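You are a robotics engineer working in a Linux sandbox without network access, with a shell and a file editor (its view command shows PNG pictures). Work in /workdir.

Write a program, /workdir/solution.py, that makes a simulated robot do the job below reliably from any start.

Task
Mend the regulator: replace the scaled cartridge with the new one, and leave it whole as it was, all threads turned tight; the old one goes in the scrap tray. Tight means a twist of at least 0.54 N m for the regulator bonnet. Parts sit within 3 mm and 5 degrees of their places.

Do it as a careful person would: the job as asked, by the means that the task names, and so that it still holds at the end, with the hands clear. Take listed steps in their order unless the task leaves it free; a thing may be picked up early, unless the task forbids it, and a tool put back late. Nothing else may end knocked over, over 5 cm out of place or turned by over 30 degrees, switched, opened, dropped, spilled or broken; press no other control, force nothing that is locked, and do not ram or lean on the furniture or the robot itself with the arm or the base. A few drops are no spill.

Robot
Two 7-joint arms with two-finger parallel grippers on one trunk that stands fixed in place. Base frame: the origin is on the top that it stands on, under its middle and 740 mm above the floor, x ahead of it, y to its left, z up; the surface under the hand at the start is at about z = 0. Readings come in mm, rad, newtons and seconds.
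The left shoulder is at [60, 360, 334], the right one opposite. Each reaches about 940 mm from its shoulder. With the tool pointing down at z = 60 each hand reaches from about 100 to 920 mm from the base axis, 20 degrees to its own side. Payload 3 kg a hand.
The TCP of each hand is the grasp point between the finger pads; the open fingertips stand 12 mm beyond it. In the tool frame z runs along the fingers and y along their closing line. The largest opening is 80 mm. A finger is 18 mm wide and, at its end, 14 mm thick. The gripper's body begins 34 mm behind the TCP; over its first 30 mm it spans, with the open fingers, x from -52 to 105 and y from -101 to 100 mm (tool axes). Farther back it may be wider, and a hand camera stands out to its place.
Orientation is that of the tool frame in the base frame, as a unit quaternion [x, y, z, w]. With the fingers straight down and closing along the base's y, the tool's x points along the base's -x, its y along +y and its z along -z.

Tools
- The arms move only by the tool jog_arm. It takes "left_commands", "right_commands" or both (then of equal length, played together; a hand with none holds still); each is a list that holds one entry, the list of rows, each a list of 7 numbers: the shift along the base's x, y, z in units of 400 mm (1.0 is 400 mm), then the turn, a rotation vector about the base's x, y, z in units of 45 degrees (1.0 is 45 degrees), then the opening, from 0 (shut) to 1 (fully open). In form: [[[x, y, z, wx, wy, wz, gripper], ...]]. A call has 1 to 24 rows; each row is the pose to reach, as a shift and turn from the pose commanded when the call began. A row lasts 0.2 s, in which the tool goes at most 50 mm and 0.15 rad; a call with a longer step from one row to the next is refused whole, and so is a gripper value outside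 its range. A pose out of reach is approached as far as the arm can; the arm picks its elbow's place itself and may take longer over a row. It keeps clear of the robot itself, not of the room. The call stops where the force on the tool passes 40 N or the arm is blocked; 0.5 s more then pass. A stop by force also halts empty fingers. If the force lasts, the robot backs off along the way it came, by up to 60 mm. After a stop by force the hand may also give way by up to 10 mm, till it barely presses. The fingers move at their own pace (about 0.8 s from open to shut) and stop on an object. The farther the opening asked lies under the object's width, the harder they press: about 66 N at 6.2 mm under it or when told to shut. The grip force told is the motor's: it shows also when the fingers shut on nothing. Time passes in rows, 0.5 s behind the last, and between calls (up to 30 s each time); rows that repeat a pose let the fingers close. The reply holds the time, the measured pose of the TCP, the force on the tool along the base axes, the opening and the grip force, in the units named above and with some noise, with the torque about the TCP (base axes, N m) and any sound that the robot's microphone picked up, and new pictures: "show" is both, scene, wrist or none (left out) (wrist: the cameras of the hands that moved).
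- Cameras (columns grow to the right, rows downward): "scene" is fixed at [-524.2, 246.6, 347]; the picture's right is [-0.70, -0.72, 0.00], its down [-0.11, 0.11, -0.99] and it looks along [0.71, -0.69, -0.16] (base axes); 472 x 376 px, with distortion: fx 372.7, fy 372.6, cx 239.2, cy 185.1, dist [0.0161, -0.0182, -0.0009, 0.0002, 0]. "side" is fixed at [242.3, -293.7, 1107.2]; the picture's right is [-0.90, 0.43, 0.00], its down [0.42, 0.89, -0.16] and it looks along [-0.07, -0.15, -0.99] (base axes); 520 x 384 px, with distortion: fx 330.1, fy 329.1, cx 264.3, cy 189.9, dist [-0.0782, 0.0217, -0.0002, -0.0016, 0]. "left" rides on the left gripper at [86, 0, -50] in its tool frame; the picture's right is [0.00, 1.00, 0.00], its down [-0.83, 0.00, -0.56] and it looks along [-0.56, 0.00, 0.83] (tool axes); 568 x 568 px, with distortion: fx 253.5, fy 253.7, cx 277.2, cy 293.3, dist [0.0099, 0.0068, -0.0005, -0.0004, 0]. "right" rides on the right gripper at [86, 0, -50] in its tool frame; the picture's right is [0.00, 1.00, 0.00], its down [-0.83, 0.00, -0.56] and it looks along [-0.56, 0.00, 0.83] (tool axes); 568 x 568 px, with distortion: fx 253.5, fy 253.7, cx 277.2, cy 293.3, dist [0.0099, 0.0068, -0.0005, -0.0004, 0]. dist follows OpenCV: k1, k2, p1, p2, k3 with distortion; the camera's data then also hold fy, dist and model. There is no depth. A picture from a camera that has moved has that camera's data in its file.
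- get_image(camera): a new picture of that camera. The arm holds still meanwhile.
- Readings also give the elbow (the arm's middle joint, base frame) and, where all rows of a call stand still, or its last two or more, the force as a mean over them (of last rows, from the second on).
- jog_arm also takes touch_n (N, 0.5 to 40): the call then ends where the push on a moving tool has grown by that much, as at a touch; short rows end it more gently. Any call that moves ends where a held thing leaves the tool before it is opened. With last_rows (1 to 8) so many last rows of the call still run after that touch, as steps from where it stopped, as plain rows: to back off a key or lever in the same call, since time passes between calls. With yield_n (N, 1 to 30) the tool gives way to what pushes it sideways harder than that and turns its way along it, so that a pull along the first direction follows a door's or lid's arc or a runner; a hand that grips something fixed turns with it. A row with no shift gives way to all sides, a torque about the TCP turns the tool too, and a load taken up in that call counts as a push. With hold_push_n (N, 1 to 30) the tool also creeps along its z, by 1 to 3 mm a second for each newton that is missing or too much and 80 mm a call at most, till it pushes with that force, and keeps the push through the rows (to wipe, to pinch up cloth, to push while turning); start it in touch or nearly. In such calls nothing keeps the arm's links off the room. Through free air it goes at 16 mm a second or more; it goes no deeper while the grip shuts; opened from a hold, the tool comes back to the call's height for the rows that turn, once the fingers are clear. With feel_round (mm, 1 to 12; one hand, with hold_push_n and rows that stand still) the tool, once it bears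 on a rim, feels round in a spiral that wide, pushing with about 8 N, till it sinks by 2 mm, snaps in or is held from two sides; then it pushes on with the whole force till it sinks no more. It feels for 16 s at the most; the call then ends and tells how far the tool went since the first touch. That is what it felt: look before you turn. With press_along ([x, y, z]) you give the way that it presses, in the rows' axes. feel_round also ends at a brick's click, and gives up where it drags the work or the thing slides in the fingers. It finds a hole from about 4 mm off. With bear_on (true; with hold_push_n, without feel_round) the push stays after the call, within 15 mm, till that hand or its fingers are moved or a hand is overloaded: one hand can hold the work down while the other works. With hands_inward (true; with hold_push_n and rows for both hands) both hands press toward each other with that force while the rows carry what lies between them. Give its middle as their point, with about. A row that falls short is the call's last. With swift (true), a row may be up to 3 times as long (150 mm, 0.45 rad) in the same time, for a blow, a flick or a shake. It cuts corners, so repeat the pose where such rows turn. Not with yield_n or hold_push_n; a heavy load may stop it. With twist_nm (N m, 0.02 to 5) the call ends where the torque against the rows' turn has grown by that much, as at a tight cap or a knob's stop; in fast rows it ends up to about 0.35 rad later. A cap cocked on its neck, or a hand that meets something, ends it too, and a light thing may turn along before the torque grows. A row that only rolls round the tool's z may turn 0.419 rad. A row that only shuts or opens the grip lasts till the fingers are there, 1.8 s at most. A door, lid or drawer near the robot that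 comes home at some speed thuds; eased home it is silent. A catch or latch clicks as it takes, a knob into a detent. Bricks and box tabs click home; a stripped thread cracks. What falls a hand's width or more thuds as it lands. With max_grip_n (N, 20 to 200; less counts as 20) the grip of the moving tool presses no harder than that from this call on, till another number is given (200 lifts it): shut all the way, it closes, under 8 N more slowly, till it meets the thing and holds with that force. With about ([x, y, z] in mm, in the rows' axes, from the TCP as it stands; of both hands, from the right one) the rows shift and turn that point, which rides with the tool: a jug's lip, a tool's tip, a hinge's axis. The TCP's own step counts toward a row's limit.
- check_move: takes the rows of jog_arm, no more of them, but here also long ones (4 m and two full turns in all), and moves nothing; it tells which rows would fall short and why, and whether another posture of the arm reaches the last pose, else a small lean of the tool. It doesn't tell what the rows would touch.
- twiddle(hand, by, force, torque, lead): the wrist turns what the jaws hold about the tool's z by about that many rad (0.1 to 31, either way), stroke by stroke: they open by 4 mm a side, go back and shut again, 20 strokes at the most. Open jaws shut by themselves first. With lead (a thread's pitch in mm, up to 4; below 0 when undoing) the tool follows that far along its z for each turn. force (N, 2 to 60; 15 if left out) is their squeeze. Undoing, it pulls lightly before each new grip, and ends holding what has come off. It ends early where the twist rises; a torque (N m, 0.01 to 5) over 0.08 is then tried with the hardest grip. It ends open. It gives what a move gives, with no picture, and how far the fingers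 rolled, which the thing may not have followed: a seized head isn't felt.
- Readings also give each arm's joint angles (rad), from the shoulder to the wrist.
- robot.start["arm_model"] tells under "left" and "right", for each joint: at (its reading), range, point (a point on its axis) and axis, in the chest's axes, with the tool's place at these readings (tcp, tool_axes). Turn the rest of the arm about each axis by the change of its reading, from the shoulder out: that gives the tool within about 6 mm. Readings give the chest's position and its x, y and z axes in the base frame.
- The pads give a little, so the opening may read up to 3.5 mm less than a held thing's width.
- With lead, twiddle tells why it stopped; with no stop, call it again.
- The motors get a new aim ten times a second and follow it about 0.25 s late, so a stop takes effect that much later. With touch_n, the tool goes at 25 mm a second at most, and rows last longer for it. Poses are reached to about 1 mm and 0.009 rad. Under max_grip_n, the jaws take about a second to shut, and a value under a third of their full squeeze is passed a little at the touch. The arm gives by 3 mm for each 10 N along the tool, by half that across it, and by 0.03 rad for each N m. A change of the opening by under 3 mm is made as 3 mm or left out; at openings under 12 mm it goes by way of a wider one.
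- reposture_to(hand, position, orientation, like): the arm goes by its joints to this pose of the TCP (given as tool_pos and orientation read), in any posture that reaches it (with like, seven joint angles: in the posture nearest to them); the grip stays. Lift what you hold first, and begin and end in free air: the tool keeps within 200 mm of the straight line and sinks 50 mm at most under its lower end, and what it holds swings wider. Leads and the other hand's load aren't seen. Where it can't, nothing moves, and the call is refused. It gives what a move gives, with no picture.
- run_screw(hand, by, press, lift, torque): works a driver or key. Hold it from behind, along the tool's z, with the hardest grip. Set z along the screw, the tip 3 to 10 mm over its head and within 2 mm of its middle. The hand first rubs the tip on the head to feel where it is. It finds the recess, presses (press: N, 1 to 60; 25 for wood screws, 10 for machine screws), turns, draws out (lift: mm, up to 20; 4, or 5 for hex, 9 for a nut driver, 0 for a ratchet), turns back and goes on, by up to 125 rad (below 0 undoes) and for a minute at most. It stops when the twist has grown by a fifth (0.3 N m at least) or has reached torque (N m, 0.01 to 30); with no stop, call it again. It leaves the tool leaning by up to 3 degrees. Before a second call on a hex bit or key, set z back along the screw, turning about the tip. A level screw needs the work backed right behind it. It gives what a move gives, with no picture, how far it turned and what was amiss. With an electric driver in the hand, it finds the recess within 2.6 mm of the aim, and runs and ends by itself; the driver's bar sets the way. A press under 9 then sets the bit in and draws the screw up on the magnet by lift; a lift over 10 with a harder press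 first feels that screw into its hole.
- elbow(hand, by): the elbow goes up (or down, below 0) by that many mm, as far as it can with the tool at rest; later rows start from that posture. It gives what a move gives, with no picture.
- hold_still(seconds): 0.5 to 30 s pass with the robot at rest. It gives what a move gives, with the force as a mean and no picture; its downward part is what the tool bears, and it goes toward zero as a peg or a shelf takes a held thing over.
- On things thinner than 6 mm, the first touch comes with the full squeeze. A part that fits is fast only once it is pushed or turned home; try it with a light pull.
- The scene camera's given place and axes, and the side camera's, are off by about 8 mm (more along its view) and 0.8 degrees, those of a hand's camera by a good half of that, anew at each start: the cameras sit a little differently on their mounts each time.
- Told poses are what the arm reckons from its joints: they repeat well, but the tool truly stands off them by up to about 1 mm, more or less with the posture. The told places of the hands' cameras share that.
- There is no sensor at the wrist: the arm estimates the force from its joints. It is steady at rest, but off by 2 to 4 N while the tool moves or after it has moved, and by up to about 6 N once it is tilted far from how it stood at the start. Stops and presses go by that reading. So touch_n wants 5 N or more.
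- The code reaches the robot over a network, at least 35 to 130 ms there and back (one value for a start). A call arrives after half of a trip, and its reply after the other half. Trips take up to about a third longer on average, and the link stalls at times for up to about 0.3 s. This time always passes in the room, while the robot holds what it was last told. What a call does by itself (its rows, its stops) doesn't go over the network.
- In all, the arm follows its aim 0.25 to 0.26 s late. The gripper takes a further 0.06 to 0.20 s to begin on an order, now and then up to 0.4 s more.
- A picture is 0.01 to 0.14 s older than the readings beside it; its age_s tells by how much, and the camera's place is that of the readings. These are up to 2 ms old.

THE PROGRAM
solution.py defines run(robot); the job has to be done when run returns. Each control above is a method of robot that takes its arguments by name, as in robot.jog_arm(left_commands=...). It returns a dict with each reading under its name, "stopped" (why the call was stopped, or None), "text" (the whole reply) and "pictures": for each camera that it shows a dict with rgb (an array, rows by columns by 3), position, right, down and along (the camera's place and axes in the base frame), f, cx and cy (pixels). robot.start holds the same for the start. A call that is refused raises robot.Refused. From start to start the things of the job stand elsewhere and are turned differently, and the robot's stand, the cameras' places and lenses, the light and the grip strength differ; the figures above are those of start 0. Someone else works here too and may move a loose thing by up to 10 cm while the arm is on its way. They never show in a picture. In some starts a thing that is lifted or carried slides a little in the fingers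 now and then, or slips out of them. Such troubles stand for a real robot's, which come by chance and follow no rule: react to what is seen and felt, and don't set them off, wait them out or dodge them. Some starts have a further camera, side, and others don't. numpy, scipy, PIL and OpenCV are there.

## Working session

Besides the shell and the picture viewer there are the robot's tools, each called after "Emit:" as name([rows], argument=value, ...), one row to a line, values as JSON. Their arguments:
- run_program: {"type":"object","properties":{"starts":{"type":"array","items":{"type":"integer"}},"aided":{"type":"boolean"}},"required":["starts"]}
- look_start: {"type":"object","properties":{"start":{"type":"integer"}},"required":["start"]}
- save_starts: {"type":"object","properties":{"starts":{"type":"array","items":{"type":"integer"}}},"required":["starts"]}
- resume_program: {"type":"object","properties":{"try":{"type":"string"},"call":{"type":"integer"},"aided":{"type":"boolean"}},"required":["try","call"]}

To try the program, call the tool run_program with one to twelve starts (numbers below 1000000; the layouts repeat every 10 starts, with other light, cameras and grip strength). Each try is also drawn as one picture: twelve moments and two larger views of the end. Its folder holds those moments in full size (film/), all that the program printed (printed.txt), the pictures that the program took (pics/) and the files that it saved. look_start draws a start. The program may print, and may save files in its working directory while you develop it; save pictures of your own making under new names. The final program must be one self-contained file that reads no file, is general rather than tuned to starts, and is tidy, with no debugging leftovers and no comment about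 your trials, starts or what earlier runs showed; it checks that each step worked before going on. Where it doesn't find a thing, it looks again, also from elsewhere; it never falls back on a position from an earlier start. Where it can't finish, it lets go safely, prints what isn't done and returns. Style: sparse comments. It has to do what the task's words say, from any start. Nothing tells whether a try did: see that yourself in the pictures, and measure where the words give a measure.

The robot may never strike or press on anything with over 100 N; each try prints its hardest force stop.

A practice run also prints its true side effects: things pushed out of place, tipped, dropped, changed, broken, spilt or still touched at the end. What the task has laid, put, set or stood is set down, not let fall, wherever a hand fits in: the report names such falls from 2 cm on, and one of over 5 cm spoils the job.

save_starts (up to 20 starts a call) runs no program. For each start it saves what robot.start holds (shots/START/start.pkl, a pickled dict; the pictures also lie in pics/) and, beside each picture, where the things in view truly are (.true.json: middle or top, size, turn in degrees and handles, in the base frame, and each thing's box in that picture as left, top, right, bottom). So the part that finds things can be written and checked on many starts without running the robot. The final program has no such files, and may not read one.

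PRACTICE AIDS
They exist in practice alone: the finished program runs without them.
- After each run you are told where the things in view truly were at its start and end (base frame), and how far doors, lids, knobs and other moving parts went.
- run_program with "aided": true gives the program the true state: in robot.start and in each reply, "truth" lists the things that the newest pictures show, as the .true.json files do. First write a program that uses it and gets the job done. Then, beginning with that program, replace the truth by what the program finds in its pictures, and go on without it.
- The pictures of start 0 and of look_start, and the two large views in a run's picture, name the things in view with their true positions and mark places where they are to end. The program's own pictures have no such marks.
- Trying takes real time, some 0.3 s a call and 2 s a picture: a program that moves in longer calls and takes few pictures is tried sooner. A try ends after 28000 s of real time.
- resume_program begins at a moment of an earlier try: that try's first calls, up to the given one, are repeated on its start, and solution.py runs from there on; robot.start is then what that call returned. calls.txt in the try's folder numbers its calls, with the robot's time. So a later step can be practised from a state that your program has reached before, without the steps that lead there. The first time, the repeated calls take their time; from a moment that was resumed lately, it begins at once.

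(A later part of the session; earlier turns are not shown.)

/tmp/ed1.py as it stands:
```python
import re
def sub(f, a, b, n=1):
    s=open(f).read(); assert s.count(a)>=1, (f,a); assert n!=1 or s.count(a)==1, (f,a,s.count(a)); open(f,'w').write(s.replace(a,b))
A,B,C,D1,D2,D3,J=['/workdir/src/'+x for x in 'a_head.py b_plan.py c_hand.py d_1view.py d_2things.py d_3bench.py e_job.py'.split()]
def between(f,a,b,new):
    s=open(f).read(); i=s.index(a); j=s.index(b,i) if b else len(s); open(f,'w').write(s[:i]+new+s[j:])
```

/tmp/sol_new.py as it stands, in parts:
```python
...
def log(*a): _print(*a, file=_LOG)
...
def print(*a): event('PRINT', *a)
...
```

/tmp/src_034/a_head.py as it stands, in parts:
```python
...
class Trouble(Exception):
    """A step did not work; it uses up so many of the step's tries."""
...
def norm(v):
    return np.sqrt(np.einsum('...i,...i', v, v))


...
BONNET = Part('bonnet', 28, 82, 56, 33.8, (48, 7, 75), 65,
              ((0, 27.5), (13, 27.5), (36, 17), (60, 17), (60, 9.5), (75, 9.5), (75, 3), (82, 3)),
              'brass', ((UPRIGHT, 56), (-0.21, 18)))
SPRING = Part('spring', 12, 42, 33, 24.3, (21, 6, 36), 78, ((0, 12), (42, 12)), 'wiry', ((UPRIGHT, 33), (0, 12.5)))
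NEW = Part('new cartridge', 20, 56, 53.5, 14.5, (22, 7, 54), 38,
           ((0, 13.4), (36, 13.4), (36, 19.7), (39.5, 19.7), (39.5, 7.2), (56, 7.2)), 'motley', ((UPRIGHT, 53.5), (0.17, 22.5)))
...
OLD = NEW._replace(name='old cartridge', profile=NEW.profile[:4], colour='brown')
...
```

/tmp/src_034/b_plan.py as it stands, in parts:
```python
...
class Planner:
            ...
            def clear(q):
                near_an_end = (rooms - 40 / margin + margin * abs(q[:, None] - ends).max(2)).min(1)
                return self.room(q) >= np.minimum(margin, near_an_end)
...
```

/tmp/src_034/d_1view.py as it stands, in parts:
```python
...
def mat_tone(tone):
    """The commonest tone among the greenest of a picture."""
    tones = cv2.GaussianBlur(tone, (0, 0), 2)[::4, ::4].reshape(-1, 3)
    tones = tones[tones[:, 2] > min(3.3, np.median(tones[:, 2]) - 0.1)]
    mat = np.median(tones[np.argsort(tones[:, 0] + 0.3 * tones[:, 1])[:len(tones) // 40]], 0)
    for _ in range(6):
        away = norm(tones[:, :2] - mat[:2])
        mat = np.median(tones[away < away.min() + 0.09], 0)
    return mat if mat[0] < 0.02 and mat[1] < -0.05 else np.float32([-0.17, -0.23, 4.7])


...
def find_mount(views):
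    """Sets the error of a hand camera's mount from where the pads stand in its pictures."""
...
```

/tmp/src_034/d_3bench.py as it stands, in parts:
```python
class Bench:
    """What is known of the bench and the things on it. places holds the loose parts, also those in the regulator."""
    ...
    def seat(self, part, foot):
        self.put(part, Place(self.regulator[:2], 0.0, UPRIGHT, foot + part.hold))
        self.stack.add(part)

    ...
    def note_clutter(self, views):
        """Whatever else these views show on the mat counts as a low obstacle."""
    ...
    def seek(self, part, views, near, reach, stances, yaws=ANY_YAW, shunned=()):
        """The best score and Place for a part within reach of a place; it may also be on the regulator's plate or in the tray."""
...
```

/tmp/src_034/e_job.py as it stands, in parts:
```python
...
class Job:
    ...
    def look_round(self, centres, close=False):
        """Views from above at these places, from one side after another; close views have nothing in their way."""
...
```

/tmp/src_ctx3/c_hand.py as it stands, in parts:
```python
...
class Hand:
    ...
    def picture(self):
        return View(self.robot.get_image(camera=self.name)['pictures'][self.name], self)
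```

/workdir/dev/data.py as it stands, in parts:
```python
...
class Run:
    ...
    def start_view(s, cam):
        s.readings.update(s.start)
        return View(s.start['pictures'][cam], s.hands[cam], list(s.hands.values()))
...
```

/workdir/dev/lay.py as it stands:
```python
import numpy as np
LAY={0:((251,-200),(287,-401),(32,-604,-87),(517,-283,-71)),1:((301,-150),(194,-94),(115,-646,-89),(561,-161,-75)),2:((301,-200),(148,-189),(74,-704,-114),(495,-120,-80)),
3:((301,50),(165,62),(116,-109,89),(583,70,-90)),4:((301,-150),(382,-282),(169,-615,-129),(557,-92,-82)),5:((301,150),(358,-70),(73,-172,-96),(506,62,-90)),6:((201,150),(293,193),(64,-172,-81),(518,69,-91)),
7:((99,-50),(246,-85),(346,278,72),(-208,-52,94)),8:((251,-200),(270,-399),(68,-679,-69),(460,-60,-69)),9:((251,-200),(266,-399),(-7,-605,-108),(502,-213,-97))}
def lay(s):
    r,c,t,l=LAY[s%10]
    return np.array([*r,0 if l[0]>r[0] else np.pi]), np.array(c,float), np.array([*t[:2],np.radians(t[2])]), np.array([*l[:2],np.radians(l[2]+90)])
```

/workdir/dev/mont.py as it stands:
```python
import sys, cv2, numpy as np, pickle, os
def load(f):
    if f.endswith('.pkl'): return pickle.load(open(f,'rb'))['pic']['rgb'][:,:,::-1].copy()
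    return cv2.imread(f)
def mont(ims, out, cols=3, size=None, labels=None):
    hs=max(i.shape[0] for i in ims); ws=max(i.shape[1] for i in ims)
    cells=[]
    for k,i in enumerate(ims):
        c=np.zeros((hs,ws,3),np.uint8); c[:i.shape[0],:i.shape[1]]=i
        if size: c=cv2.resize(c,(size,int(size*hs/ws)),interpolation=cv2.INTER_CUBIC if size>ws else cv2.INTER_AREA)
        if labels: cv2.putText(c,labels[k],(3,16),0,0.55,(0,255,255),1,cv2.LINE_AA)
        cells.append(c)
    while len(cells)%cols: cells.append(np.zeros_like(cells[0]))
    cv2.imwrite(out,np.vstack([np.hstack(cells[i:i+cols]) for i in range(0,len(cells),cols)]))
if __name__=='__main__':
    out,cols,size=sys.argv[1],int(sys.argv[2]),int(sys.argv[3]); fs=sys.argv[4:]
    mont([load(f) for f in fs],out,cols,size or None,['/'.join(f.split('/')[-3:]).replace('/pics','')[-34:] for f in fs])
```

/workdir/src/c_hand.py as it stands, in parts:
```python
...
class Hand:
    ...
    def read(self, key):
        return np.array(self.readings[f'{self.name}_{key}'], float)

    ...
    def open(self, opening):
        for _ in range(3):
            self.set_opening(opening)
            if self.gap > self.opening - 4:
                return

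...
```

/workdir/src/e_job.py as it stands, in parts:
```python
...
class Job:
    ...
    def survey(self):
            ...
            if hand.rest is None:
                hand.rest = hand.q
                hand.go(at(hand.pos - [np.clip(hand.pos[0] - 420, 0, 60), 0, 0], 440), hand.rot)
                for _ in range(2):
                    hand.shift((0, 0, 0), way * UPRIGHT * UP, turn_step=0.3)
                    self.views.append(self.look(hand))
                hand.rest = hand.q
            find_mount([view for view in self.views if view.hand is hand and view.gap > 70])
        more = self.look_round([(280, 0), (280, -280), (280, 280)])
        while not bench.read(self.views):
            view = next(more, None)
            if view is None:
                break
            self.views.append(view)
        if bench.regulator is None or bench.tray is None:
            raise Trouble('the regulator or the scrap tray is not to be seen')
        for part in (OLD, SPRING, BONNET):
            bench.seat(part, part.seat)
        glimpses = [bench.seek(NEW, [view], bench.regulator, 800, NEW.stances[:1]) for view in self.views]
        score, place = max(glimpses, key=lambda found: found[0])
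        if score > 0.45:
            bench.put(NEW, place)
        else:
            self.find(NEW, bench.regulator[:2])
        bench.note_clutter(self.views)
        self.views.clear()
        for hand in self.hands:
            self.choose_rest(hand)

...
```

View /workdir/view/s202.png

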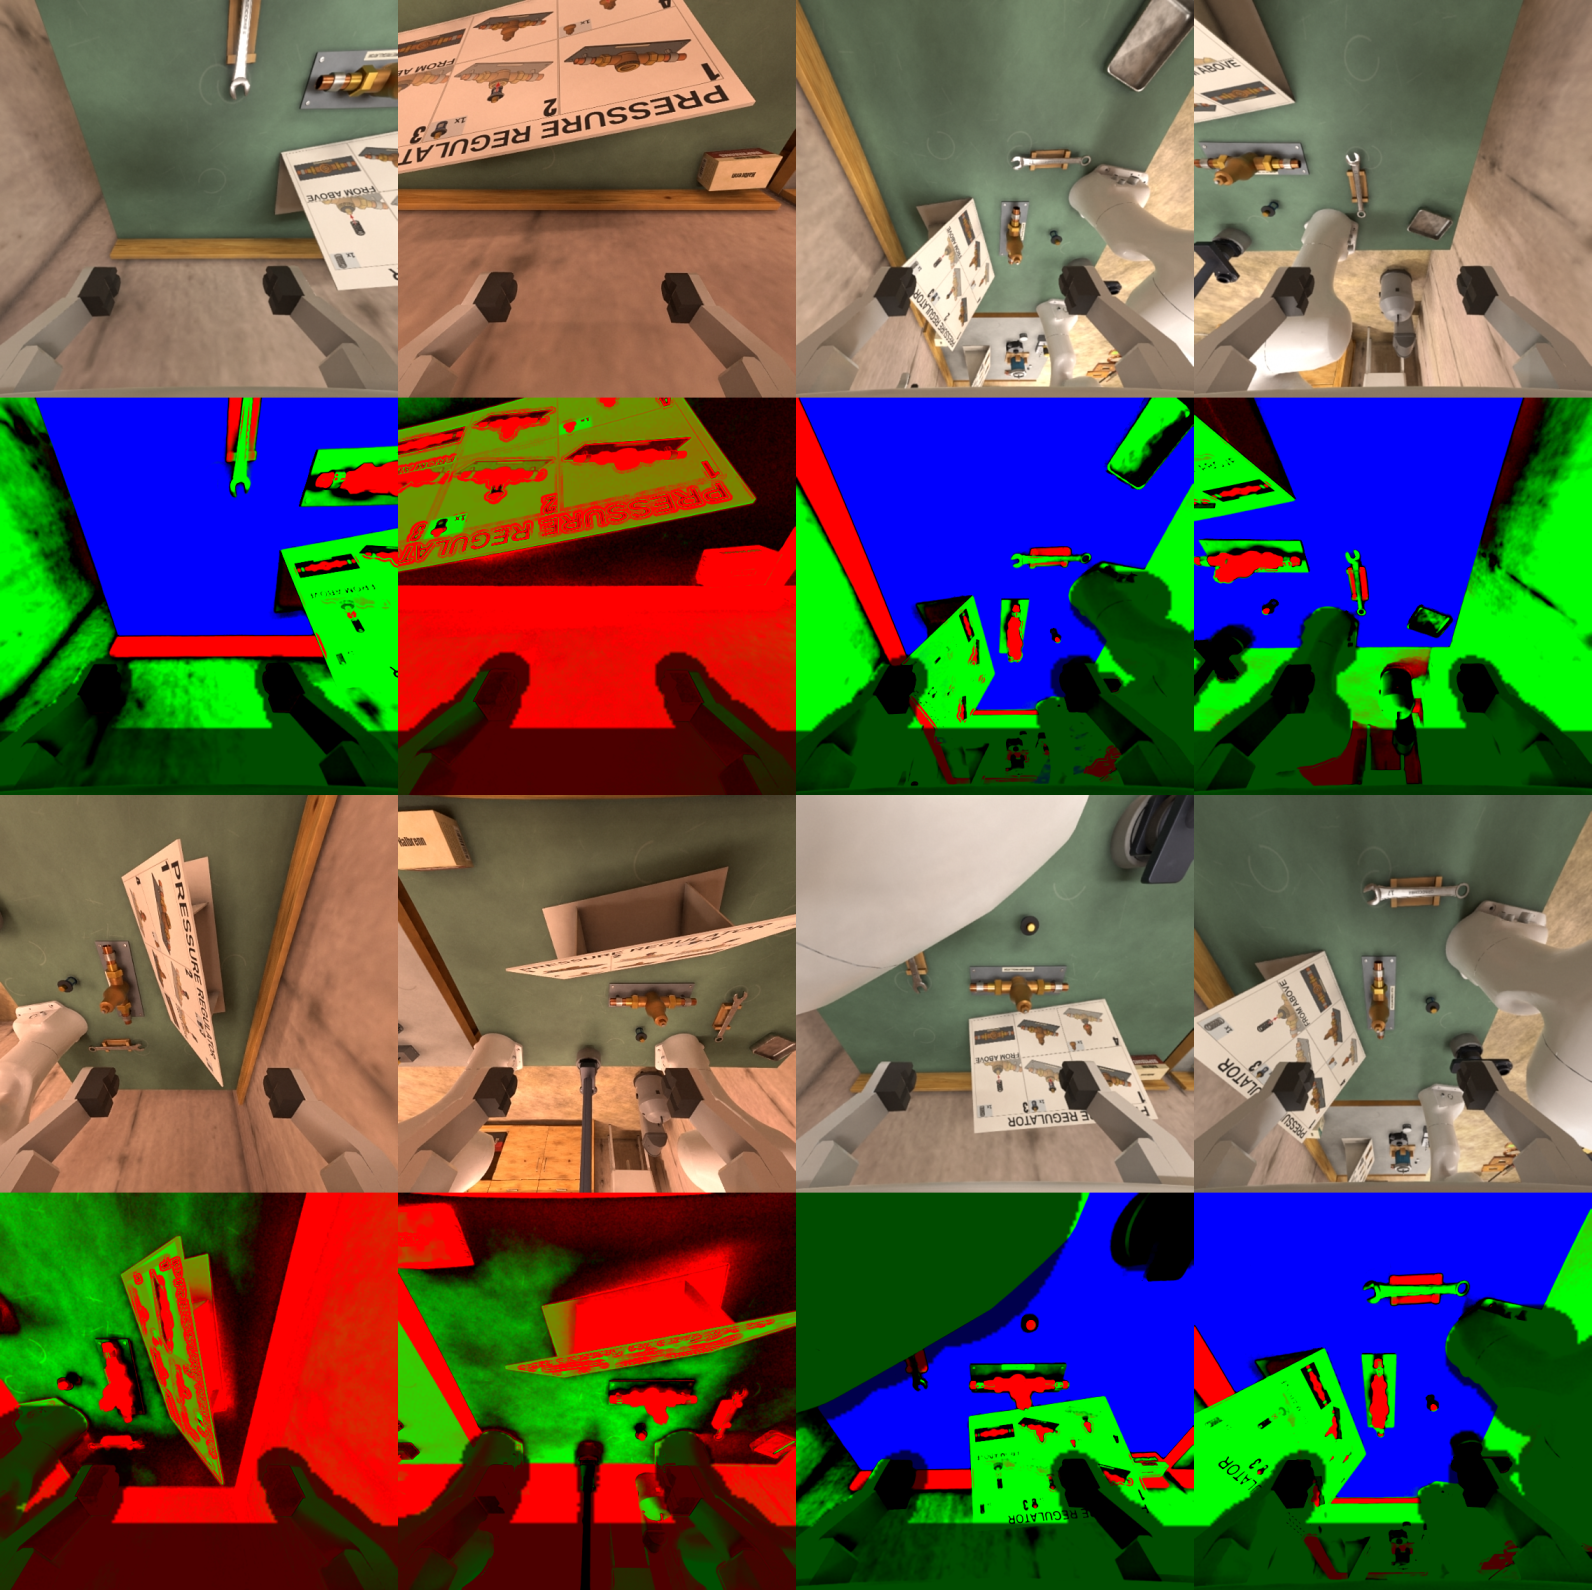

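```bash
cd /workdir; nproc; ls shots | wc -l; cat > /tmp/v2.py <<'E'
exec(open('/workdir/dev/data.py').read())
from multiprocessing import Pool
def raw(tone):
    tones = cv2.GaussianBlur(tone, (0, 0), 2)[::4, ::4].reshape(-1, 3)
    tones = tones[tones[:, 2] > min(3.3, np.median(tones[:, 2]) - 0.1)]
    mat = np.median(tones[np.argsort(tones[:, 0] + 0.3 * tones[:, 1])[:len(tones) // 40]], 0)
    for _ in range(6):
        away = norm(tones[:, :2] - mat[:2])
        mat = np.median(tones[away < away.min() + 0.09], 0)
    return mat
def tones(rgb):
    red, green, blue = np.moveaxis(np.log(cv2.GaussianBlur(np.float32(rgb), (0, 0), 0.7) + 4), 2, 0)
    t=np.stack([red - green, blue - green, green], 2)
    return np.r_[raw(t), np.median(t[-4:,200:368].reshape(-1,3),0), np.median(t[-4:].reshape(-1,3),0)]
def job(d):
    out=[]
    try: s=pickle.load(open(d+'/p00.pkl','rb'))
    except: return out
    for c in ('right','left'): out.append((d.split('/')[-1],c,0,*tones(s['pictures'][c]['rgb'])))
    for k in range(1,17):
        try: p=pickle.load(open(d+'/p%02d.pkl'%k,'rb'))
        except: break
        out.append((d.split('/')[-1],p['cam'],k,*tones(p['pic']['rgb'])))
    return out
ds=[d for d in sorted(glob.glob('/workdir/runs/0*')) if 11<=int(d.split('/')[-1][:3])<=34]
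with Pool(4) as P: R=sum(P.map(job,ds),[])
pickle.dump(R,open('/tmp/tones.pkl','wb'))
T=np.array([r[3:] for r in R]); print(len(T))
q=[0,0.5,2,10,50,90,98,99.5,100]
for n,v in (('mat r',T[:,0]),('mat b',T[:,1]),('mat g',T[:,2]),('body r',T[:,3]),('body b',T[:,4]),('body g',T[:,5]),('rel r',T[:,0]-T[:,3]),('rel b',T[:,1]-T[:,4]),('rel g',T[:,2]-T[:,5]),('rel2 r',T[:,0]-T[:,6]),('rel2 b',T[:,1]-T[:,7])): print(n,np.percentile(v,q))
for r in sorted(R,key=lambda r:-r[3])[:30]: print(r[:3],np.array(r[3:]))
E
time python3 /tmp/v2.py
```

```text
2
20
3021
mat r [-0.32 -0.26 -0.24 -0.21 -0.17 -0.12 -0.08 -0.07  0.1 ]
mat b [-0.35 -0.32 -0.29 -0.27 -0.22 -0.17 -0.15 -0.13 -0.11]
mat g [4.12 4.34 4.43 4.55 4.72 4.91 5.02 5.09 5.18]
body r [-0.15 -0.06 -0.02  0.02  0.08  0.15  0.19  0.27  0.42]
body b [-0.78 -0.3  -0.24 -0.21 -0.15 -0.09 -0.05 -0.03 -0.02]
body g [3.77 4.34 4.5  4.63 4.85 5.09 5.23 5.32 5.5 ]
rel r [-0.49 -0.36 -0.33 -0.3  -0.24 -0.2  -0.17 -0.15  0.  ]
rel b [-0.18 -0.15 -0.14 -0.11 -0.07 -0.04 -0.01  0.05  0.5 ]
rel g [-0.77 -0.64 -0.5  -0.35 -0.12  0.07  0.2   0.35  0.94]
rel2 r [-0.37 -0.33 -0.32 -0.3  -0.24 -0.21 -0.18 -0.16 -0.1 ]
rel2 b [-0.18 -0.15 -0.13 -0.11 -0.07 -0.04 -0.02  0.    0.09]
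('034_start202', 'left', 4) [ 0.1  -0.35  4.58  0.39 -0.3   4.92  0.38 -0.29  4.85]
('034_start202', 'left', 0) [ 0.1  -0.35  4.46  0.41 -0.3   4.69  0.4  -0.29  4.69]
('034_start202', 'left', 3) [ 0.09 -0.34  4.67  0.42 -0.31  4.68  0.41 -0.3   4.73]
('034_start202', 'left', 16) [ 0.09 -0.34  4.7   0.28 -0.18  5.26  0.32 -0.24  5.13]
('034_start202', 'left', 6) [ 0.09 -0.34  4.77  0.25 -0.23  5.05  0.32 -0.26  4.9 ]
('034_start202', 'left', 8) [ 0.09 -0.34  4.67  0.4  -0.31  5.05  0.39 -0.31  4.96]
('034_start202', 'left', 14) [ 0.09 -0.34  4.8   0.26 -0.3   5.24  0.34 -0.3   4.91]
('034_start202', 'left', 7) [ 0.08 -0.35  4.74  0.41 -0.3   4.8   0.35 -0.28  4.79]
('034_start202', 'left', 5) [ 0.08 -0.35  4.73  0.38 -0.28  4.96  0.38 -0.28  4.93]
('034_start202', 'left', 15) [ 0.07 -0.35  4.72  0.41 -0.3   4.8   0.39 -0.28  4.82]
('034_start202', 'left', 13) [ 0.07 -0.34  4.8   0.38 -0.26  4.99  0.38 -0.26  4.97]
('034_start209', 'right', 1) [-0.05 -0.28  4.58  0.22 -0.24  4.59  0.22 -0.24  4.6 ]
('034_start209', 'right', 2) [-0.06 -0.29  4.53  0.23 -0.23  4.71  0.23 -0.23  4.71]
('034_start209', 'right', 0) [-0.06 -0.28  4.61  0.16 -0.25  4.5   0.16 -0.25  4.5 ]
('029_start182', 'left', 11) [-0.07 -0.28  4.43  0.12 -0.18  4.94  0.11 -0.18  4.95]
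('034_start209', 'right', 9) [-0.07 -0.29  4.44  0.14 -0.14  4.93  0.14 -0.15  4.93]
('013_start42', 'left', 11) [-0.07 -0.3   4.45  0.11 -0.21  4.72  0.1  -0.21  4.72]
('016_start71', 'right', 1) [-0.07 -0.25  4.65  0.23 -0.2   4.64  0.23 -0.2   4.64]
('019_start81', 'right', 9) [-0.07 -0.27  4.55  0.12 -0.24  4.55  0.13 -0.24  4.57]
('013_start42', 'left', 10) [-0.07 -0.29  4.48  0.12 -0.21  4.85  0.11 -0.21  4.82]
('011_start27', 'left', 8) [-0.08 -0.26  4.66  0.19 -0.19  4.71  0.19 -0.2   4.71]
('011_start27', 'left', 0) [-0.08 -0.25  4.69  0.16 -0.19  4.62  0.15 -0.18  4.68]
('016_start71', 'right', 2) [-0.08 -0.24  4.7   0.23 -0.19  4.65  0.22 -0.19  4.65]
('022_start91', 'right', 9) [-0.08 -0.23  4.63  0.17 -0.13  4.74  0.17 -0.13  4.74]
('012_start42', 'left', 3) [-0.08 -0.28  4.72  0.14 -0.21  4.86  0.14 -0.21  4.82]
('013_start42', 'left', 8) [-0.08 -0.28  4.69  0.09 -0.22  4.78  0.09 -0.23  4.77]
('013_start42', 'left', 3) [-0.08 -0.28  4.72  0.14 -0.21  4.86  0.14 -0.21  4.82]
('013_start42', 'left', 12) [-0.08 -0.28  4.75  0.09 -0.23  4.84  0.09 -0.23  4.81]
('015_start42', 'left', 3) [-0.08 -0.28  4.72  0.14 -0.21  4.86  0.14 -0.21  4.83]
('011_start27', 'left', 3) [-0.08 -0.26  4.56  0.23 -0.22  4.48  0.23 -0.22  4.5 ]
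real	0m44.549s
user	0m45.369s
sys	0m17.158s
```

```bash
cd /workdir; cat > /tmp/e12.py <<'E'
exec(open('/tmp/ed1.py').read())
sub(D1, '''    """The commonest tone among the greenest of a picture."""
''', '''    """The commonest tone among the greenest of a picture; the gripper's grey body, at its foot, tells the colour cast."""
    grey = np.median(tone[-4:], (0, 1))
''')
sub(D1, "    return mat if mat[0] < 0.02 and mat[1] < -0.05 else np.float32([-0.17, -0.23, 4.7])\n",
        "    return mat if mat[0] < grey[0] - 0.07 else grey - np.float32([0.24, 0.07, 0.12])\n")
sub(J, '''        more = self.look_round([(280, 0), (280, -280), (280, 280)])
        while not bench.read(self.views):
            view = next(more, None)
            if view is None:
                break
            self.views.append(view)
        if bench.regulator is None or bench.tray is None:
            raise Trouble('the regulator or the scrap tray is not to be seen')
''', '''        views, more = list(self.views), self.look_round([(280, 0), (280, -280), (280, 280)])
        while not bench.read(views):
            view = next(more, None)
            if view is None:
                break
            views.append(view)
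        if bench.regulator is None or bench.tray is None:
            raise Trouble('the regulator or the scrap tray is not to be seen', 4)
''')
sub(J, "NEW.stances[:1]) for view in self.views]", "NEW.stances[:1]) for view in views]")
sub(J, "        bench.note_clutter(self.views)\n        self.views.clear()\n", "        bench.note_clutter(views)\n")
E
python3 /tmp/e12.py; cat > /tmp/v3.py <<'E'
exec(open('/workdir/dev/data.py').read())
r=Run('/workdir/runs/034_start202',4); H=list(r.hands.values())
V=[r.start_view(c) for c in ('right','left')]+[r.view(i) for i in range(4)]
for h in H: find_mount([v for v in V[:6] if v.hand is h]); print(h.name,h.mount)
b=Bench(H); print(b.read(V), b.regulator,b.tray,b.leaflet); print(r.reg,r.tray,r.leaf,r.new)
for p in (OLD,SPRING,BONNET): b.seat(p,p.seat)
for v in V: print(v.hand.name, b.seek(NEW,[v],b.regulator,800,NEW.stances[:1]))
rows=[]
for k in (1,4,5):
    v=V[k]
    L=np.uint8(255*np.dstack([v.layers['mat'],v.layers['white'],v.layers['brass']])*(0.3+0.7*v.clear[...,None]))
    rows.append(cv2.resize(np.vstack([v.rgb[:,:,::-1],L]),None,fx=0.7,fy=0.7,interpolation=cv2.INTER_AREA))
cv2.imwrite('/workdir/view/s202.png',np.hstack(rows))
E
python3 /tmp/v3.py
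```

```text
right [ 0.58 -0.04  3.77 -0.2   0.68  1.35]
left [ 1.77 -4.68  3.8   0.38 -0.36 -1.15]
True [ 300. -196.    0.] [  76.   -704.      2.72] [ 485.19 -109.88    0.19]
[ 301 -200    0] [  74.   -704.     -1.99] [ 495.   -120.      0.17] [ 148. -189.]
right (np.float32(0.19964851), Place(xy=array([ 224., -493.]), yaw=np.float64(0.0), rise=1.5707963267948966, z=np.float64(53.5)))
left (np.float32(0.13650955), Place(xy=array([672., 240.]), yaw=np.float64(0.0), rise=1.5707963267948966, z=np.float64(53.5)))
right (np.float32(0.45199835), Place(xy=array([ 151., -187.]), yaw=np.float64(0.0), rise=1.5707963267948966, z=np.float64(53.5)))
right (np.float32(0.75773996), Place(xy=array([ 149., -187.]), yaw=np.float64(0.0), rise=1.5707963267948966, z=np.float64(53.5)))
left (np.float32(0.91905344), Place(xy=array([ 152., -188.]), yaw=np.float64(0.0), rise=1.5707963267948966, z=np.float64(53.5)))
left (np.float32(0.60355026), Place(xy=array([ 153., -192.]), yaw=np.float64(0.0), rise=1.5707963267948966, z=np.float64(53.5)))
```

Emit:
save_starts(starts=[1000,1001,1002,1003,1004,1005,1006,1007,1008,1009,1010,1011,1012,1013,1014,1015,1016,1017,1018,1019])

```text
shots/1000: start.pkl, pics/000_scene.true.json, pics/000_right.true.json, pics/000_left.true.json, pics/000_side.true.json
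shots/1001: start.pkl, pics/000_scene.true.json, pics/000_right.true.json, pics/000_left.true.json, pics/000_side.true.json
shots/1002: start.pkl, pics/000_scene.true.json, pics/000_right.true.json, pics/000_left.true.json, pics/000_side.true.json
shots/1003: start.pkl, pics/000_scene.true.json, pics/000_right.true.json, pics/000_left.true.json, pics/000_side.true.json
shots/1004: start.pkl, pics/000_scene.true.json, pics/000_right.true.json, pics/000_left.true.json, pics/000_side.true.json
shots/1005: start.pkl, pics/000_scene.true.json, pics/000_right.true.json, pics/000_left.true.json, pics/000_side.true.json
shots/1006: start.pkl, pics/000_scene.true.json, pics/000_right.true.json, pics/000_left.true.json, pics/000_side.true.json
shots/1007: start.pkl, pics/000_scene.true.json, pics/000_right.true.json, pics/000_left.true.json, pics/000_side.true.json
shots/1008: start.pkl, pics/000_scene.true.json, pics/000_right.true.json, pics/000_left.true.json, pics/000_side.true.json
shots/1009: start.pkl, pics/000_scene.true.json, pics/000_right.true.json, pics/000_left.true.json, pics/000_side.true.json
shots/1010: start.pkl, pics/000_scene.true.json, pics/000_right.true.json, pics/000_left.true.json, pics/000_side.true.json
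shots/1011: start.pkl, pics/000_scene.true.json, pics/000_right.true.json, pics/000_left.true.json, pics/000_side.true.json
shots/1012: start.pkl, pics/000_scene.true.json, pics/000_right.true.json, pics/000_left.true.json, pics/000_side.true.json
shots/1013: start.pkl, pics/000_scene.true.json, pics/000_right.true.json, pics/000_left.true.json, pics/000_side.true.json
shots/1014: start.pkl, pics/000_scene.true.json, pics/000_right.true.json, pics/000_left.true.json, pics/000_side.true.json
shots/1015: start.pkl, pics/000_scene.true.json, pics/000_right.true.json, pics/000_left.true.json, pics/000_side.true.json
shots/1016: start.pkl, pics/000_scene.true.json, pics/000_right.true.json, pics/000_left.true.json, pics/000_side.true.json
shots/1017: start.pkl, pics/000_scene.true.json, pics/000_right.true.json, pics/000_left.true.json, pics/000_side.true.json
shots/1018: start.pkl, pics/000_scene.true.json, pics/000_right.true.json, pics/000_left.true.json, pics/000_side.true.json
shots/1019: start.pkl, pics/000_scene.true.json, pics/000_right.true.json, pics/000_left.true.json, pics/000_side.true.json
```

```bash
ls /workdir/shots | wc -l; df -h /workdir | tail -1
```

```text
40
/dev/vda        252G   14G   68G  18% /
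```

View /workdir/view/s202.png

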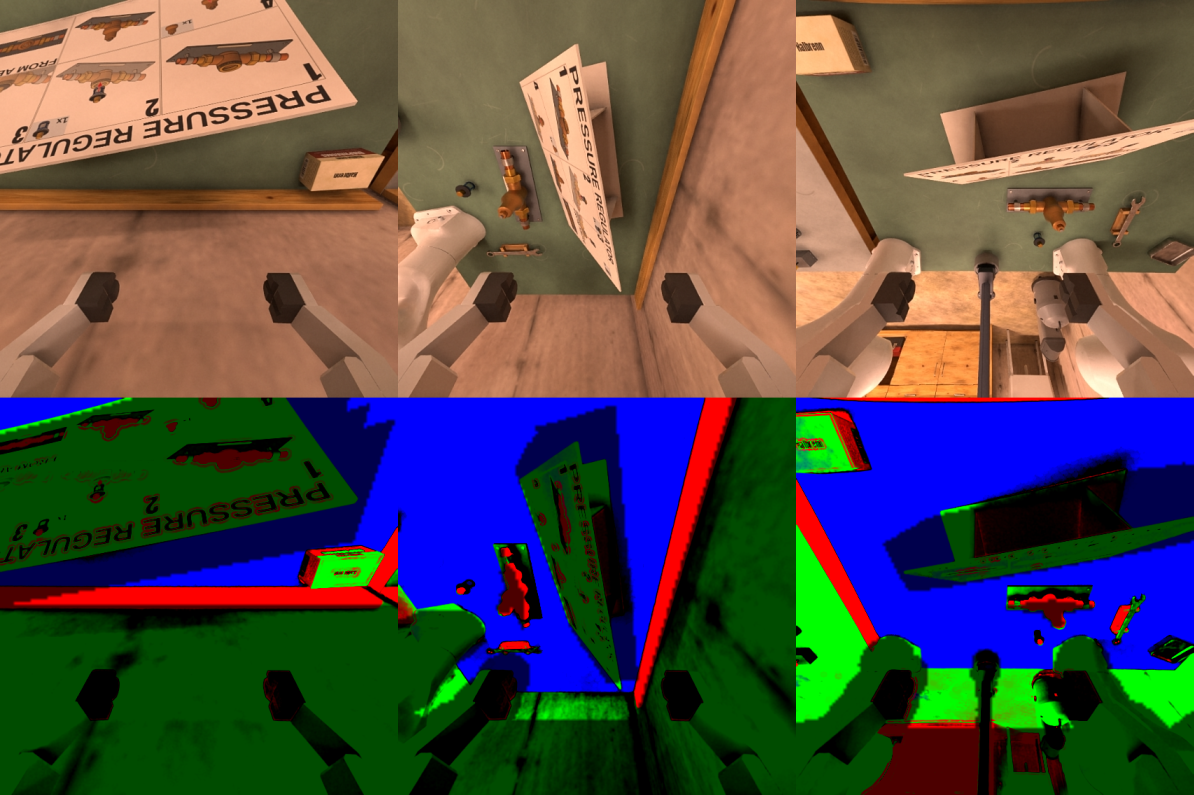

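Emit:
save_starts(starts=[1020,1021,1022,1023,1024,1025,1026,1027,1028,1029,1030,1031,1032,1033,1034,1035,1036,1037,1038,1039])

```text
shots/1020: start.pkl, pics/000_scene.true.json, pics/000_right.true.json, pics/000_left.true.json, pics/000_side.true.json
shots/1021: start.pkl, pics/000_scene.true.json, pics/000_right.true.json, pics/000_left.true.json, pics/000_side.true.json
shots/1022: start.pkl, pics/000_scene.true.json, pics/000_right.true.json, pics/000_left.true.json, pics/000_side.true.json
shots/1023: start.pkl, pics/000_scene.true.json, pics/000_right.true.json, pics/000_left.true.json, pics/000_side.true.json
shots/1024: start.pkl, pics/000_scene.true.json, pics/000_right.true.json, pics/000_left.true.json, pics/000_side.true.json
shots/1025: start.pkl, pics/000_scene.true.json, pics/000_right.true.json, pics/000_left.true.json, pics/000_side.true.json
shots/1026: start.pkl, pics/000_scene.true.json, pics/000_right.true.json, pics/000_left.true.json, pics/000_side.true.json
shots/1027: start.pkl, pics/000_scene.true.json, pics/000_right.true.json, pics/000_left.true.json, pics/000_side.true.json
shots/1028: start.pkl, pics/000_scene.true.json, pics/000_right.true.json, pics/000_left.true.json, pics/000_side.true.json
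shots/1029: start.pkl, pics/000_scene.true.json, pics/000_right.true.json, pics/000_left.true.json, pics/000_side.true.json
shots/1030: start.pkl, pics/000_scene.true.json, pics/000_right.true.json, pics/000_left.true.json, pics/000_side.true.json
shots/1031: start.pkl, pics/000_scene.true.json, pics/000_right.true.json, pics/000_left.true.json, pics/000_side.true.json
shots/1032: start.pkl, pics/000_scene.true.json, pics/000_right.true.json, pics/000_left.true.json, pics/000_side.true.json
shots/1033: start.pkl, pics/000_scene.true.json, pics/000_right.true.json, pics/000_left.true.json, pics/000_side.true.json
shots/1034: start.pkl, pics/000_scene.true.json, pics/000_right.true.json, pics/000_left.true.json, pics/000_side.true.json
shots/1035: start.pkl, pics/000_scene.true.json, pics/000_right.true.json, pics/000_left.true.json, pics/000_side.true.json
shots/1036: start.pkl, pics/000_scene.true.json, pics/000_right.true.json, pics/000_left.true.json, pics/000_side.true.json
shots/1037: start.pkl, pics/000_scene.true.json, pics/000_right.true.json, pics/000_left.true.json, pics/000_side.true.json
shots/1038: start.pkl, pics/000_scene.true.json, pics/000_right.true.json, pics/000_left.true.json, pics/000_side.true.json
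shots/1039: start.pkl, pics/000_scene.true.json, pics/000_right.true.json, pics/000_left.true.json, pics/000_side.true.json
```

Emit:
save_starts(starts=[1040,1041,1042,1043,1044,1045,1046,1047,1048,1049,1050,1051,1052,1053,1054,1055,1056,1057,1058,1059])

```text
shots/1040: start.pkl, pics/000_scene.true.json, pics/000_right.true.json, pics/000_left.true.json, pics/000_side.true.json
shots/1041: start.pkl, pics/000_scene.true.json, pics/000_right.true.json, pics/000_left.true.json, pics/000_side.true.json
shots/1042: start.pkl, pics/000_scene.true.json, pics/000_right.true.json, pics/000_left.true.json, pics/000_side.true.json
shots/1043: start.pkl, pics/000_scene.true.json, pics/000_right.true.json, pics/000_left.true.json, pics/000_side.true.json
shots/1044: start.pkl, pics/000_scene.true.json, pics/000_right.true.json, pics/000_left.true.json, pics/000_side.true.json
shots/1045: start.pkl, pics/000_scene.true.json, pics/000_right.true.json, pics/000_left.true.json, pics/000_side.true.json
shots/1046: start.pkl, pics/000_scene.true.json, pics/000_right.true.json, pics/000_left.true.json, pics/000_side.true.json
shots/1047: start.pkl, pics/000_scene.true.json, pics/000_right.true.json, pics/000_left.true.json, pics/000_side.true.json
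shots/1048: start.pkl, pics/000_scene.true.json, pics/000_right.true.json, pics/000_left.true.json, pics/000_side.true.json
shots/1049: start.pkl, pics/000_scene.true.json, pics/000_right.true.json, pics/000_left.true.json, pics/000_side.true.json
shots/1050: start.pkl, pics/000_scene.true.json, pics/000_right.true.json, pics/000_left.true.json, pics/000_side.true.json
shots/1051: start.pkl, pics/000_scene.true.json, pics/000_right.true.json, pics/000_left.true.json, pics/000_side.true.json
shots/1052: start.pkl, pics/000_scene.true.json, pics/000_right.true.json, pics/000_left.true.json, pics/000_side.true.json
shots/1053: start.pkl, pics/000_scene.true.json, pics/000_right.true.json, pics/000_left.true.json, pics/000_side.true.json
shots/1054: start.pkl, pics/000_scene.true.json, pics/000_right.true.json, pics/000_left.true.json, pics/000_side.true.json
shots/1055: start.pkl, pics/000_scene.true.json, pics/000_right.true.json, pics/000_left.true.json, pics/000_side.true.json
shots/1056: start.pkl, pics/000_scene.true.json, pics/000_right.true.json, pics/000_left.true.json, pics/000_side.true.json
shots/1057: start.pkl, pics/000_scene.true.json, pics/000_right.true.json, pics/000_left.true.json, pics/000_side.true.json
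shots/1058: start.pkl, pics/000_scene.true.json, pics/000_right.true.json, pics/000_left.true.json, pics/000_side.true.json
shots/1059: start.pkl, pics/000_scene.true.json, pics/000_right.true.json, pics/000_left.true.json, pics/000_side.true.json
```

Emit:
save_starts(starts=[1060,1061,1062,1063,1064,1065,1066,1067,1068,1069,1070,1071,1072,1073,1074,1075,1076,1077,1078,1079])

```text
shots/1060: start.pkl, pics/000_scene.true.json, pics/000_right.true.json, pics/000_left.true.json, pics/000_side.true.json
shots/1061: start.pkl, pics/000_scene.true.json, pics/000_right.true.json, pics/000_left.true.json, pics/000_side.true.json
shots/1062: start.pkl, pics/000_scene.true.json, pics/000_right.true.json, pics/000_left.true.json, pics/000_side.true.json
shots/1063: start.pkl, pics/000_scene.true.json, pics/000_right.true.json, pics/000_left.true.json, pics/000_side.true.json
shots/1064: start.pkl, pics/000_scene.true.json, pics/000_right.true.json, pics/000_left.true.json, pics/000_side.true.json
shots/1065: start.pkl, pics/000_scene.true.json, pics/000_right.true.json, pics/000_left.true.json, pics/000_side.true.json
shots/1066: start.pkl, pics/000_scene.true.json, pics/000_right.true.json, pics/000_left.true.json, pics/000_side.true.json
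shots/1067: start.pkl, pics/000_scene.true.json, pics/000_right.true.json, pics/000_left.true.json, pics/000_side.true.json
shots/1068: start.pkl, pics/000_scene.true.json, pics/000_right.true.json, pics/000_left.true.json, pics/000_side.true.json
shots/1069: start.pkl, pics/000_scene.true.json, pics/000_right.true.json, pics/000_left.true.json, pics/000_side.true.json
shots/1070: start.pkl, pics/000_scene.true.json, pics/000_right.true.json, pics/000_left.true.json, pics/000_side.true.json
shots/1071: start.pkl, pics/000_scene.true.json, pics/000_right.true.json, pics/000_left.true.json, pics/000_side.true.json
shots/1072: start.pkl, pics/000_scene.true.json, pics/000_right.true.json, pics/000_left.true.json, pics/000_side.true.json
shots/1073: start.pkl, pics/000_scene.true.json, pics/000_right.true.json, pics/000_left.true.json, pics/000_side.true.json
shots/1074: start.pkl, pics/000_scene.true.json, pics/000_right.true.json, pics/000_left.true.json, pics/000_side.true.json
shots/1075: start.pkl, pics/000_scene.true.json, pics/000_right.true.json, pics/000_left.true.json, pics/000_side.true.json
shots/1076: start.pkl, pics/000_scene.true.json, pics/000_right.true.json, pics/000_left.true.json, pics/000_side.true.json
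shots/1077: start.pkl, pics/000_scene.true.json, pics/000_right.true.json, pics/000_left.true.json, pics/000_side.true.json
shots/1078: start.pkl, pics/000_scene.true.json, pics/000_right.true.json, pics/000_left.true.json, pics/000_side.true.json
shots/1079: start.pkl, pics/000_scene.true.json, pics/000_right.true.json, pics/000_left.true.json, pics/000_side.true.json
```

Emit:
save_starts(starts=[1080,1081,1082,1083,1084,1085,1086,1087,1088,1089,1090,1091,1092,1093,1094,1095,1096,1097,1098,1099])

```text
shots/1080: start.pkl, pics/000_scene.true.json, pics/000_right.true.json, pics/000_left.true.json, pics/000_side.true.json
shots/1081: start.pkl, pics/000_scene.true.json, pics/000_right.true.json, pics/000_left.true.json, pics/000_side.true.json
shots/1082: start.pkl, pics/000_scene.true.json, pics/000_right.true.json, pics/000_left.true.json, pics/000_side.true.json
shots/1083: start.pkl, pics/000_scene.true.json, pics/000_right.true.json, pics/000_left.true.json, pics/000_side.true.json
shots/1084: start.pkl, pics/000_scene.true.json, pics/000_right.true.json, pics/000_left.true.json, pics/000_side.true.json
shots/1085: start.pkl, pics/000_scene.true.json, pics/000_right.true.json, pics/000_left.true.json, pics/000_side.true.json
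shots/1086: start.pkl, pics/000_scene.true.json, pics/000_right.true.json, pics/000_left.true.json, pics/000_side.true.json
shots/1087: start.pkl, pics/000_scene.true.json, pics/000_right.true.json, pics/000_left.true.json, pics/000_side.true.json
shots/1088: start.pkl, pics/000_scene.true.json, pics/000_right.true.json, pics/000_left.true.json, pics/000_side.true.json
shots/1089: start.pkl, pics/000_scene.true.json, pics/000_right.true.json, pics/000_left.true.json, pics/000_side.true.json
shots/1090: start.pkl, pics/000_scene.true.json, pics/000_right.true.json, pics/000_left.true.json, pics/000_side.true.json
shots/1091: start.pkl, pics/000_scene.true.json, pics/000_right.true.json, pics/000_left.true.json, pics/000_side.true.json
shots/1092: start.pkl, pics/000_scene.true.json, pics/000_right.true.json, pics/000_left.true.json, pics/000_side.true.json
shots/1093: start.pkl, pics/000_scene.true.json, pics/000_right.true.json, pics/000_left.true.json, pics/000_side.true.json
shots/1094: start.pkl, pics/000_scene.true.json, pics/000_right.true.json, pics/000_left.true.json, pics/000_side.true.json
shots/1095: start.pkl, pics/000_scene.true.json, pics/000_right.true.json, pics/000_left.true.json, pics/000_side.true.json
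shots/1096: start.pkl, pics/000_scene.true.json, pics/000_right.true.json, pics/000_left.true.json, pics/000_side.true.json
shots/1097: start.pkl, pics/000_scene.true.json, pics/000_right.true.json, pics/000_left.true.json, pics/000_side.true.json
shots/1098: start.pkl, pics/000_scene.true.json, pics/000_right.true.json, pics/000_left.true.json, pics/000_side.true.json
shots/1099: start.pkl, pics/000_scene.true.json, pics/000_right.true.json, pics/000_left.true.json, pics/000_side.true.json
```

Emit:
save_starts(starts=[1100,1101,1102,1103,1104,1105,1106,1107,1108,1109,1110,1111,1112,1113,1114,1115,1116,1117,1118,1119])

```text
shots/1100: start.pkl, pics/000_scene.true.json, pics/000_right.true.json, pics/000_left.true.json, pics/000_side.true.json
shots/1101: start.pkl, pics/000_scene.true.json, pics/000_right.true.json, pics/000_left.true.json, pics/000_side.true.json
shots/1102: start.pkl, pics/000_scene.true.json, pics/000_right.true.json, pics/000_left.true.json, pics/000_side.true.json
shots/1103: start.pkl, pics/000_scene.true.json, pics/000_right.true.json, pics/000_left.true.json, pics/000_side.true.json
shots/1104: start.pkl, pics/000_scene.true.json, pics/000_right.true.json, pics/000_left.true.json, pics/000_side.true.json
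shots/1105: start.pkl, pics/000_scene.true.json, pics/000_right.true.json, pics/000_left.true.json, pics/000_side.true.json
shots/1106: start.pkl, pics/000_scene.true.json, pics/000_right.true.json, pics/000_left.true.json, pics/000_side.true.json
shots/1107: start.pkl, pics/000_scene.true.json, pics/000_right.true.json, pics/000_left.true.json, pics/000_side.true.json
shots/1108: start.pkl, pics/000_scene.true.json, pics/000_right.true.json, pics/000_left.true.json, pics/000_side.true.json
shots/1109: start.pkl, pics/000_scene.true.json, pics/000_right.true.json, pics/000_left.true.json, pics/000_side.true.json
shots/1110: start.pkl, pics/000_scene.true.json, pics/000_right.true.json, pics/000_left.true.json, pics/000_side.true.json
shots/1111: start.pkl, pics/000_scene.true.json, pics/000_right.true.json, pics/000_left.true.json, pics/000_side.true.json
shots/1112: start.pkl, pics/000_scene.true.json, pics/000_right.true.json, pics/000_left.true.json, pics/000_side.true.json
shots/1113: start.pkl, pics/000_scene.true.json, pics/000_right.true.json, pics/000_left.true.json, pics/000_side.true.json
shots/1114: start.pkl, pics/000_scene.true.json, pics/000_right.true.json, pics/000_left.true.json, pics/000_side.true.json
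shots/1115: start.pkl, pics/000_scene.true.json, pics/000_right.true.json, pics/000_left.true.json, pics/000_side.true.json
shots/1116: start.pkl, pics/000_scene.true.json, pics/000_right.true.json, pics/000_left.true.json, pics/000_side.true.json
shots/1117: start.pkl, pics/000_scene.true.json, pics/000_right.true.json, pics/000_left.true.json, pics/000_side.true.json
shots/1118: start.pkl, pics/000_scene.true.json, pics/000_right.true.json, pics/000_left.true.json, pics/000_side.true.json
shots/1119: start.pkl, pics/000_scene.true.json, pics/000_right.true.json, pics/000_left.true.json, pics/000_side.true.json
```

```bash
cd /workdir; cat > /tmp/v4.py <<'E'
exec(open('/workdir/dev/data.py').read())
R=[];seen=set();ims={}
for f in sorted(glob.glob('/workdir/shots/*/start.pkl'))+sorted(glob.glob('/workdir/runs/0*/p00.pkl')):
    n=int(re.findall(r'(\d+)/\w+\.pkl',f)[0])
    if n in seen: continue
    s=pickle.load(open(f,'rb'))
    if not s.get('pictures') or 'left' not in s['pictures']: continue
    seen.add(n)
    for c in ('right','left'):
        rgb=s['pictures'][c]['rgb']; ims[n,c]=cv2.resize(rgb[:,:,::-1],(260,260),interpolation=cv2.INTER_AREA)
        red, green, blue = np.moveaxis(np.log(cv2.GaussianBlur(np.float32(rgb), (0, 0), 0.7) + 4), 2, 0)
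        t=np.stack([red - green, blue - green, green], 2); m=mat_tone(t); g=np.median(t[-4:],(0,1))
        grey=np.float32(rgb).mean(2); mask=norm(cv2.GaussianBlur(t,(0,0),2)[...,:2]-m[:2])<0.05
        hp=grey-cv2.GaussianBlur(grey,(0,0),1.5); noise=1.48*np.median(abs(hp[mask])) if mask.any() else 0
        a=cv2.GaussianBlur(grey,(0,0),0.5)[370:480]; b=cv2.GaussianBlur(grey,(0,0),2.5)[370:480]
        sharp=np.percentile(np.hypot(*np.gradient(a)),99.7)/np.percentile(np.hypot(*np.gradient(b)),99.7)
        R.append((n,c,*m,*(m-g),noise,sharp,mask.mean()))
T=np.array([r[2:] for r in R]); print(len(T)); cells=[];labels=[]
for i,name in enumerate('r b g rr rb rg noise sharp share'.split()):
    o=np.argsort(T[:,i]); print(name,np.percentile(T[:,i],[0,1,10,50,90,99,100]),[(R[k][0],R[k][1][0],round(float(T[k,i]),2)) for k in (*o[:3],*o[-3:])])
    if name in ('r','b','g','noise','sharp'):
        for k in (*o[:3],*o[-3:]): cells.append(ims[R[k][:2]]); labels.append('%s %d%s %.2f'%(name,R[k][0],R[k][1][0],T[k,i]))
mont(cells,'/workdir/view/ext.png',6,None,labels)
E
python3 /tmp/v4.py
```

```text
568
r [-0.32 -0.26 -0.21 -0.17 -0.12 -0.08  0.1 ] [(29, 'r', -0.32), (10, 'r', -0.28), (86, 'r', -0.26), (1115, 'r', -0.06), (1065, 'r', -0.04), (202, 'l', 0.1)]
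b [-0.35 -0.3  -0.26 -0.22 -0.17 -0.14 -0.11] [(202, 'l', -0.35), (1065, 'r', -0.32), (75, 'r', -0.32), (109, 'l', -0.13), (1085, 'l', -0.11), (65, 'l', -0.11)]
g [4.28 4.41 4.57 4.74 4.92 5.06 5.22] [(15, 'r', 4.28), (1055, 'l', 4.32), (95, 'r', 4.34), (147, 'r', 5.18), (1017, 'l', 5.21), (1017, 'r', 5.22)]
rr [-0.33 -0.32 -0.3  -0.23 -0.21 -0.19 -0.17] [(1026, 'r', -0.33), (77, 'r', -0.33), (187, 'r', -0.32), (1039, 'l', -0.18), (209, 'l', -0.17), (72, 'l', -0.17)]
rb [-0.14 -0.13 -0.11 -0.08 -0.05 -0.03  0.  ] [(1035, 'r', -0.14), (1105, 'r', -0.14), (1030, 'l', -0.14), (167, 'l', -0.02), (197, 'r', -0.01), (1017, 'r', 0.0)]
rg [-0.63 -0.49 -0.32 -0.12  0.08  0.23  0.44] [(1035, 'r', -0.63), (15, 'r', -0.61), (1105, 'r', -0.61), (133, 'l', 0.25), (72, 'r', 0.3), (1017, 'r', 0.44)]
noise [0.   0.62 0.73 1.13 1.89 2.15 2.21] [(1017, 'l', 0.0), (1110, 'l', 0.59), (61, 'l', 0.6), (1102, 'r', 2.17), (1051, 'r', 2.19), (1025, 'l', 2.21)]
sharp [1.92 2.03 2.28 2.75 3.73 4.36 4.97] [(7, 'r', 1.92), (201, 'r', 1.93), (1061, 'r', 1.96), (131, 'r', 4.83), (1060, 'r', 4.9), (1051, 'r', 4.97)]
share [0.   0.06 0.17 0.3  0.37 0.41 0.43] [(1017, 'l', 0.0), (207, 'r', 0.02), (1067, 'l', 0.02), (1112, 'r', 0.42), (1011, 'r', 0.43), (1088, 'r', 0.43)]
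```

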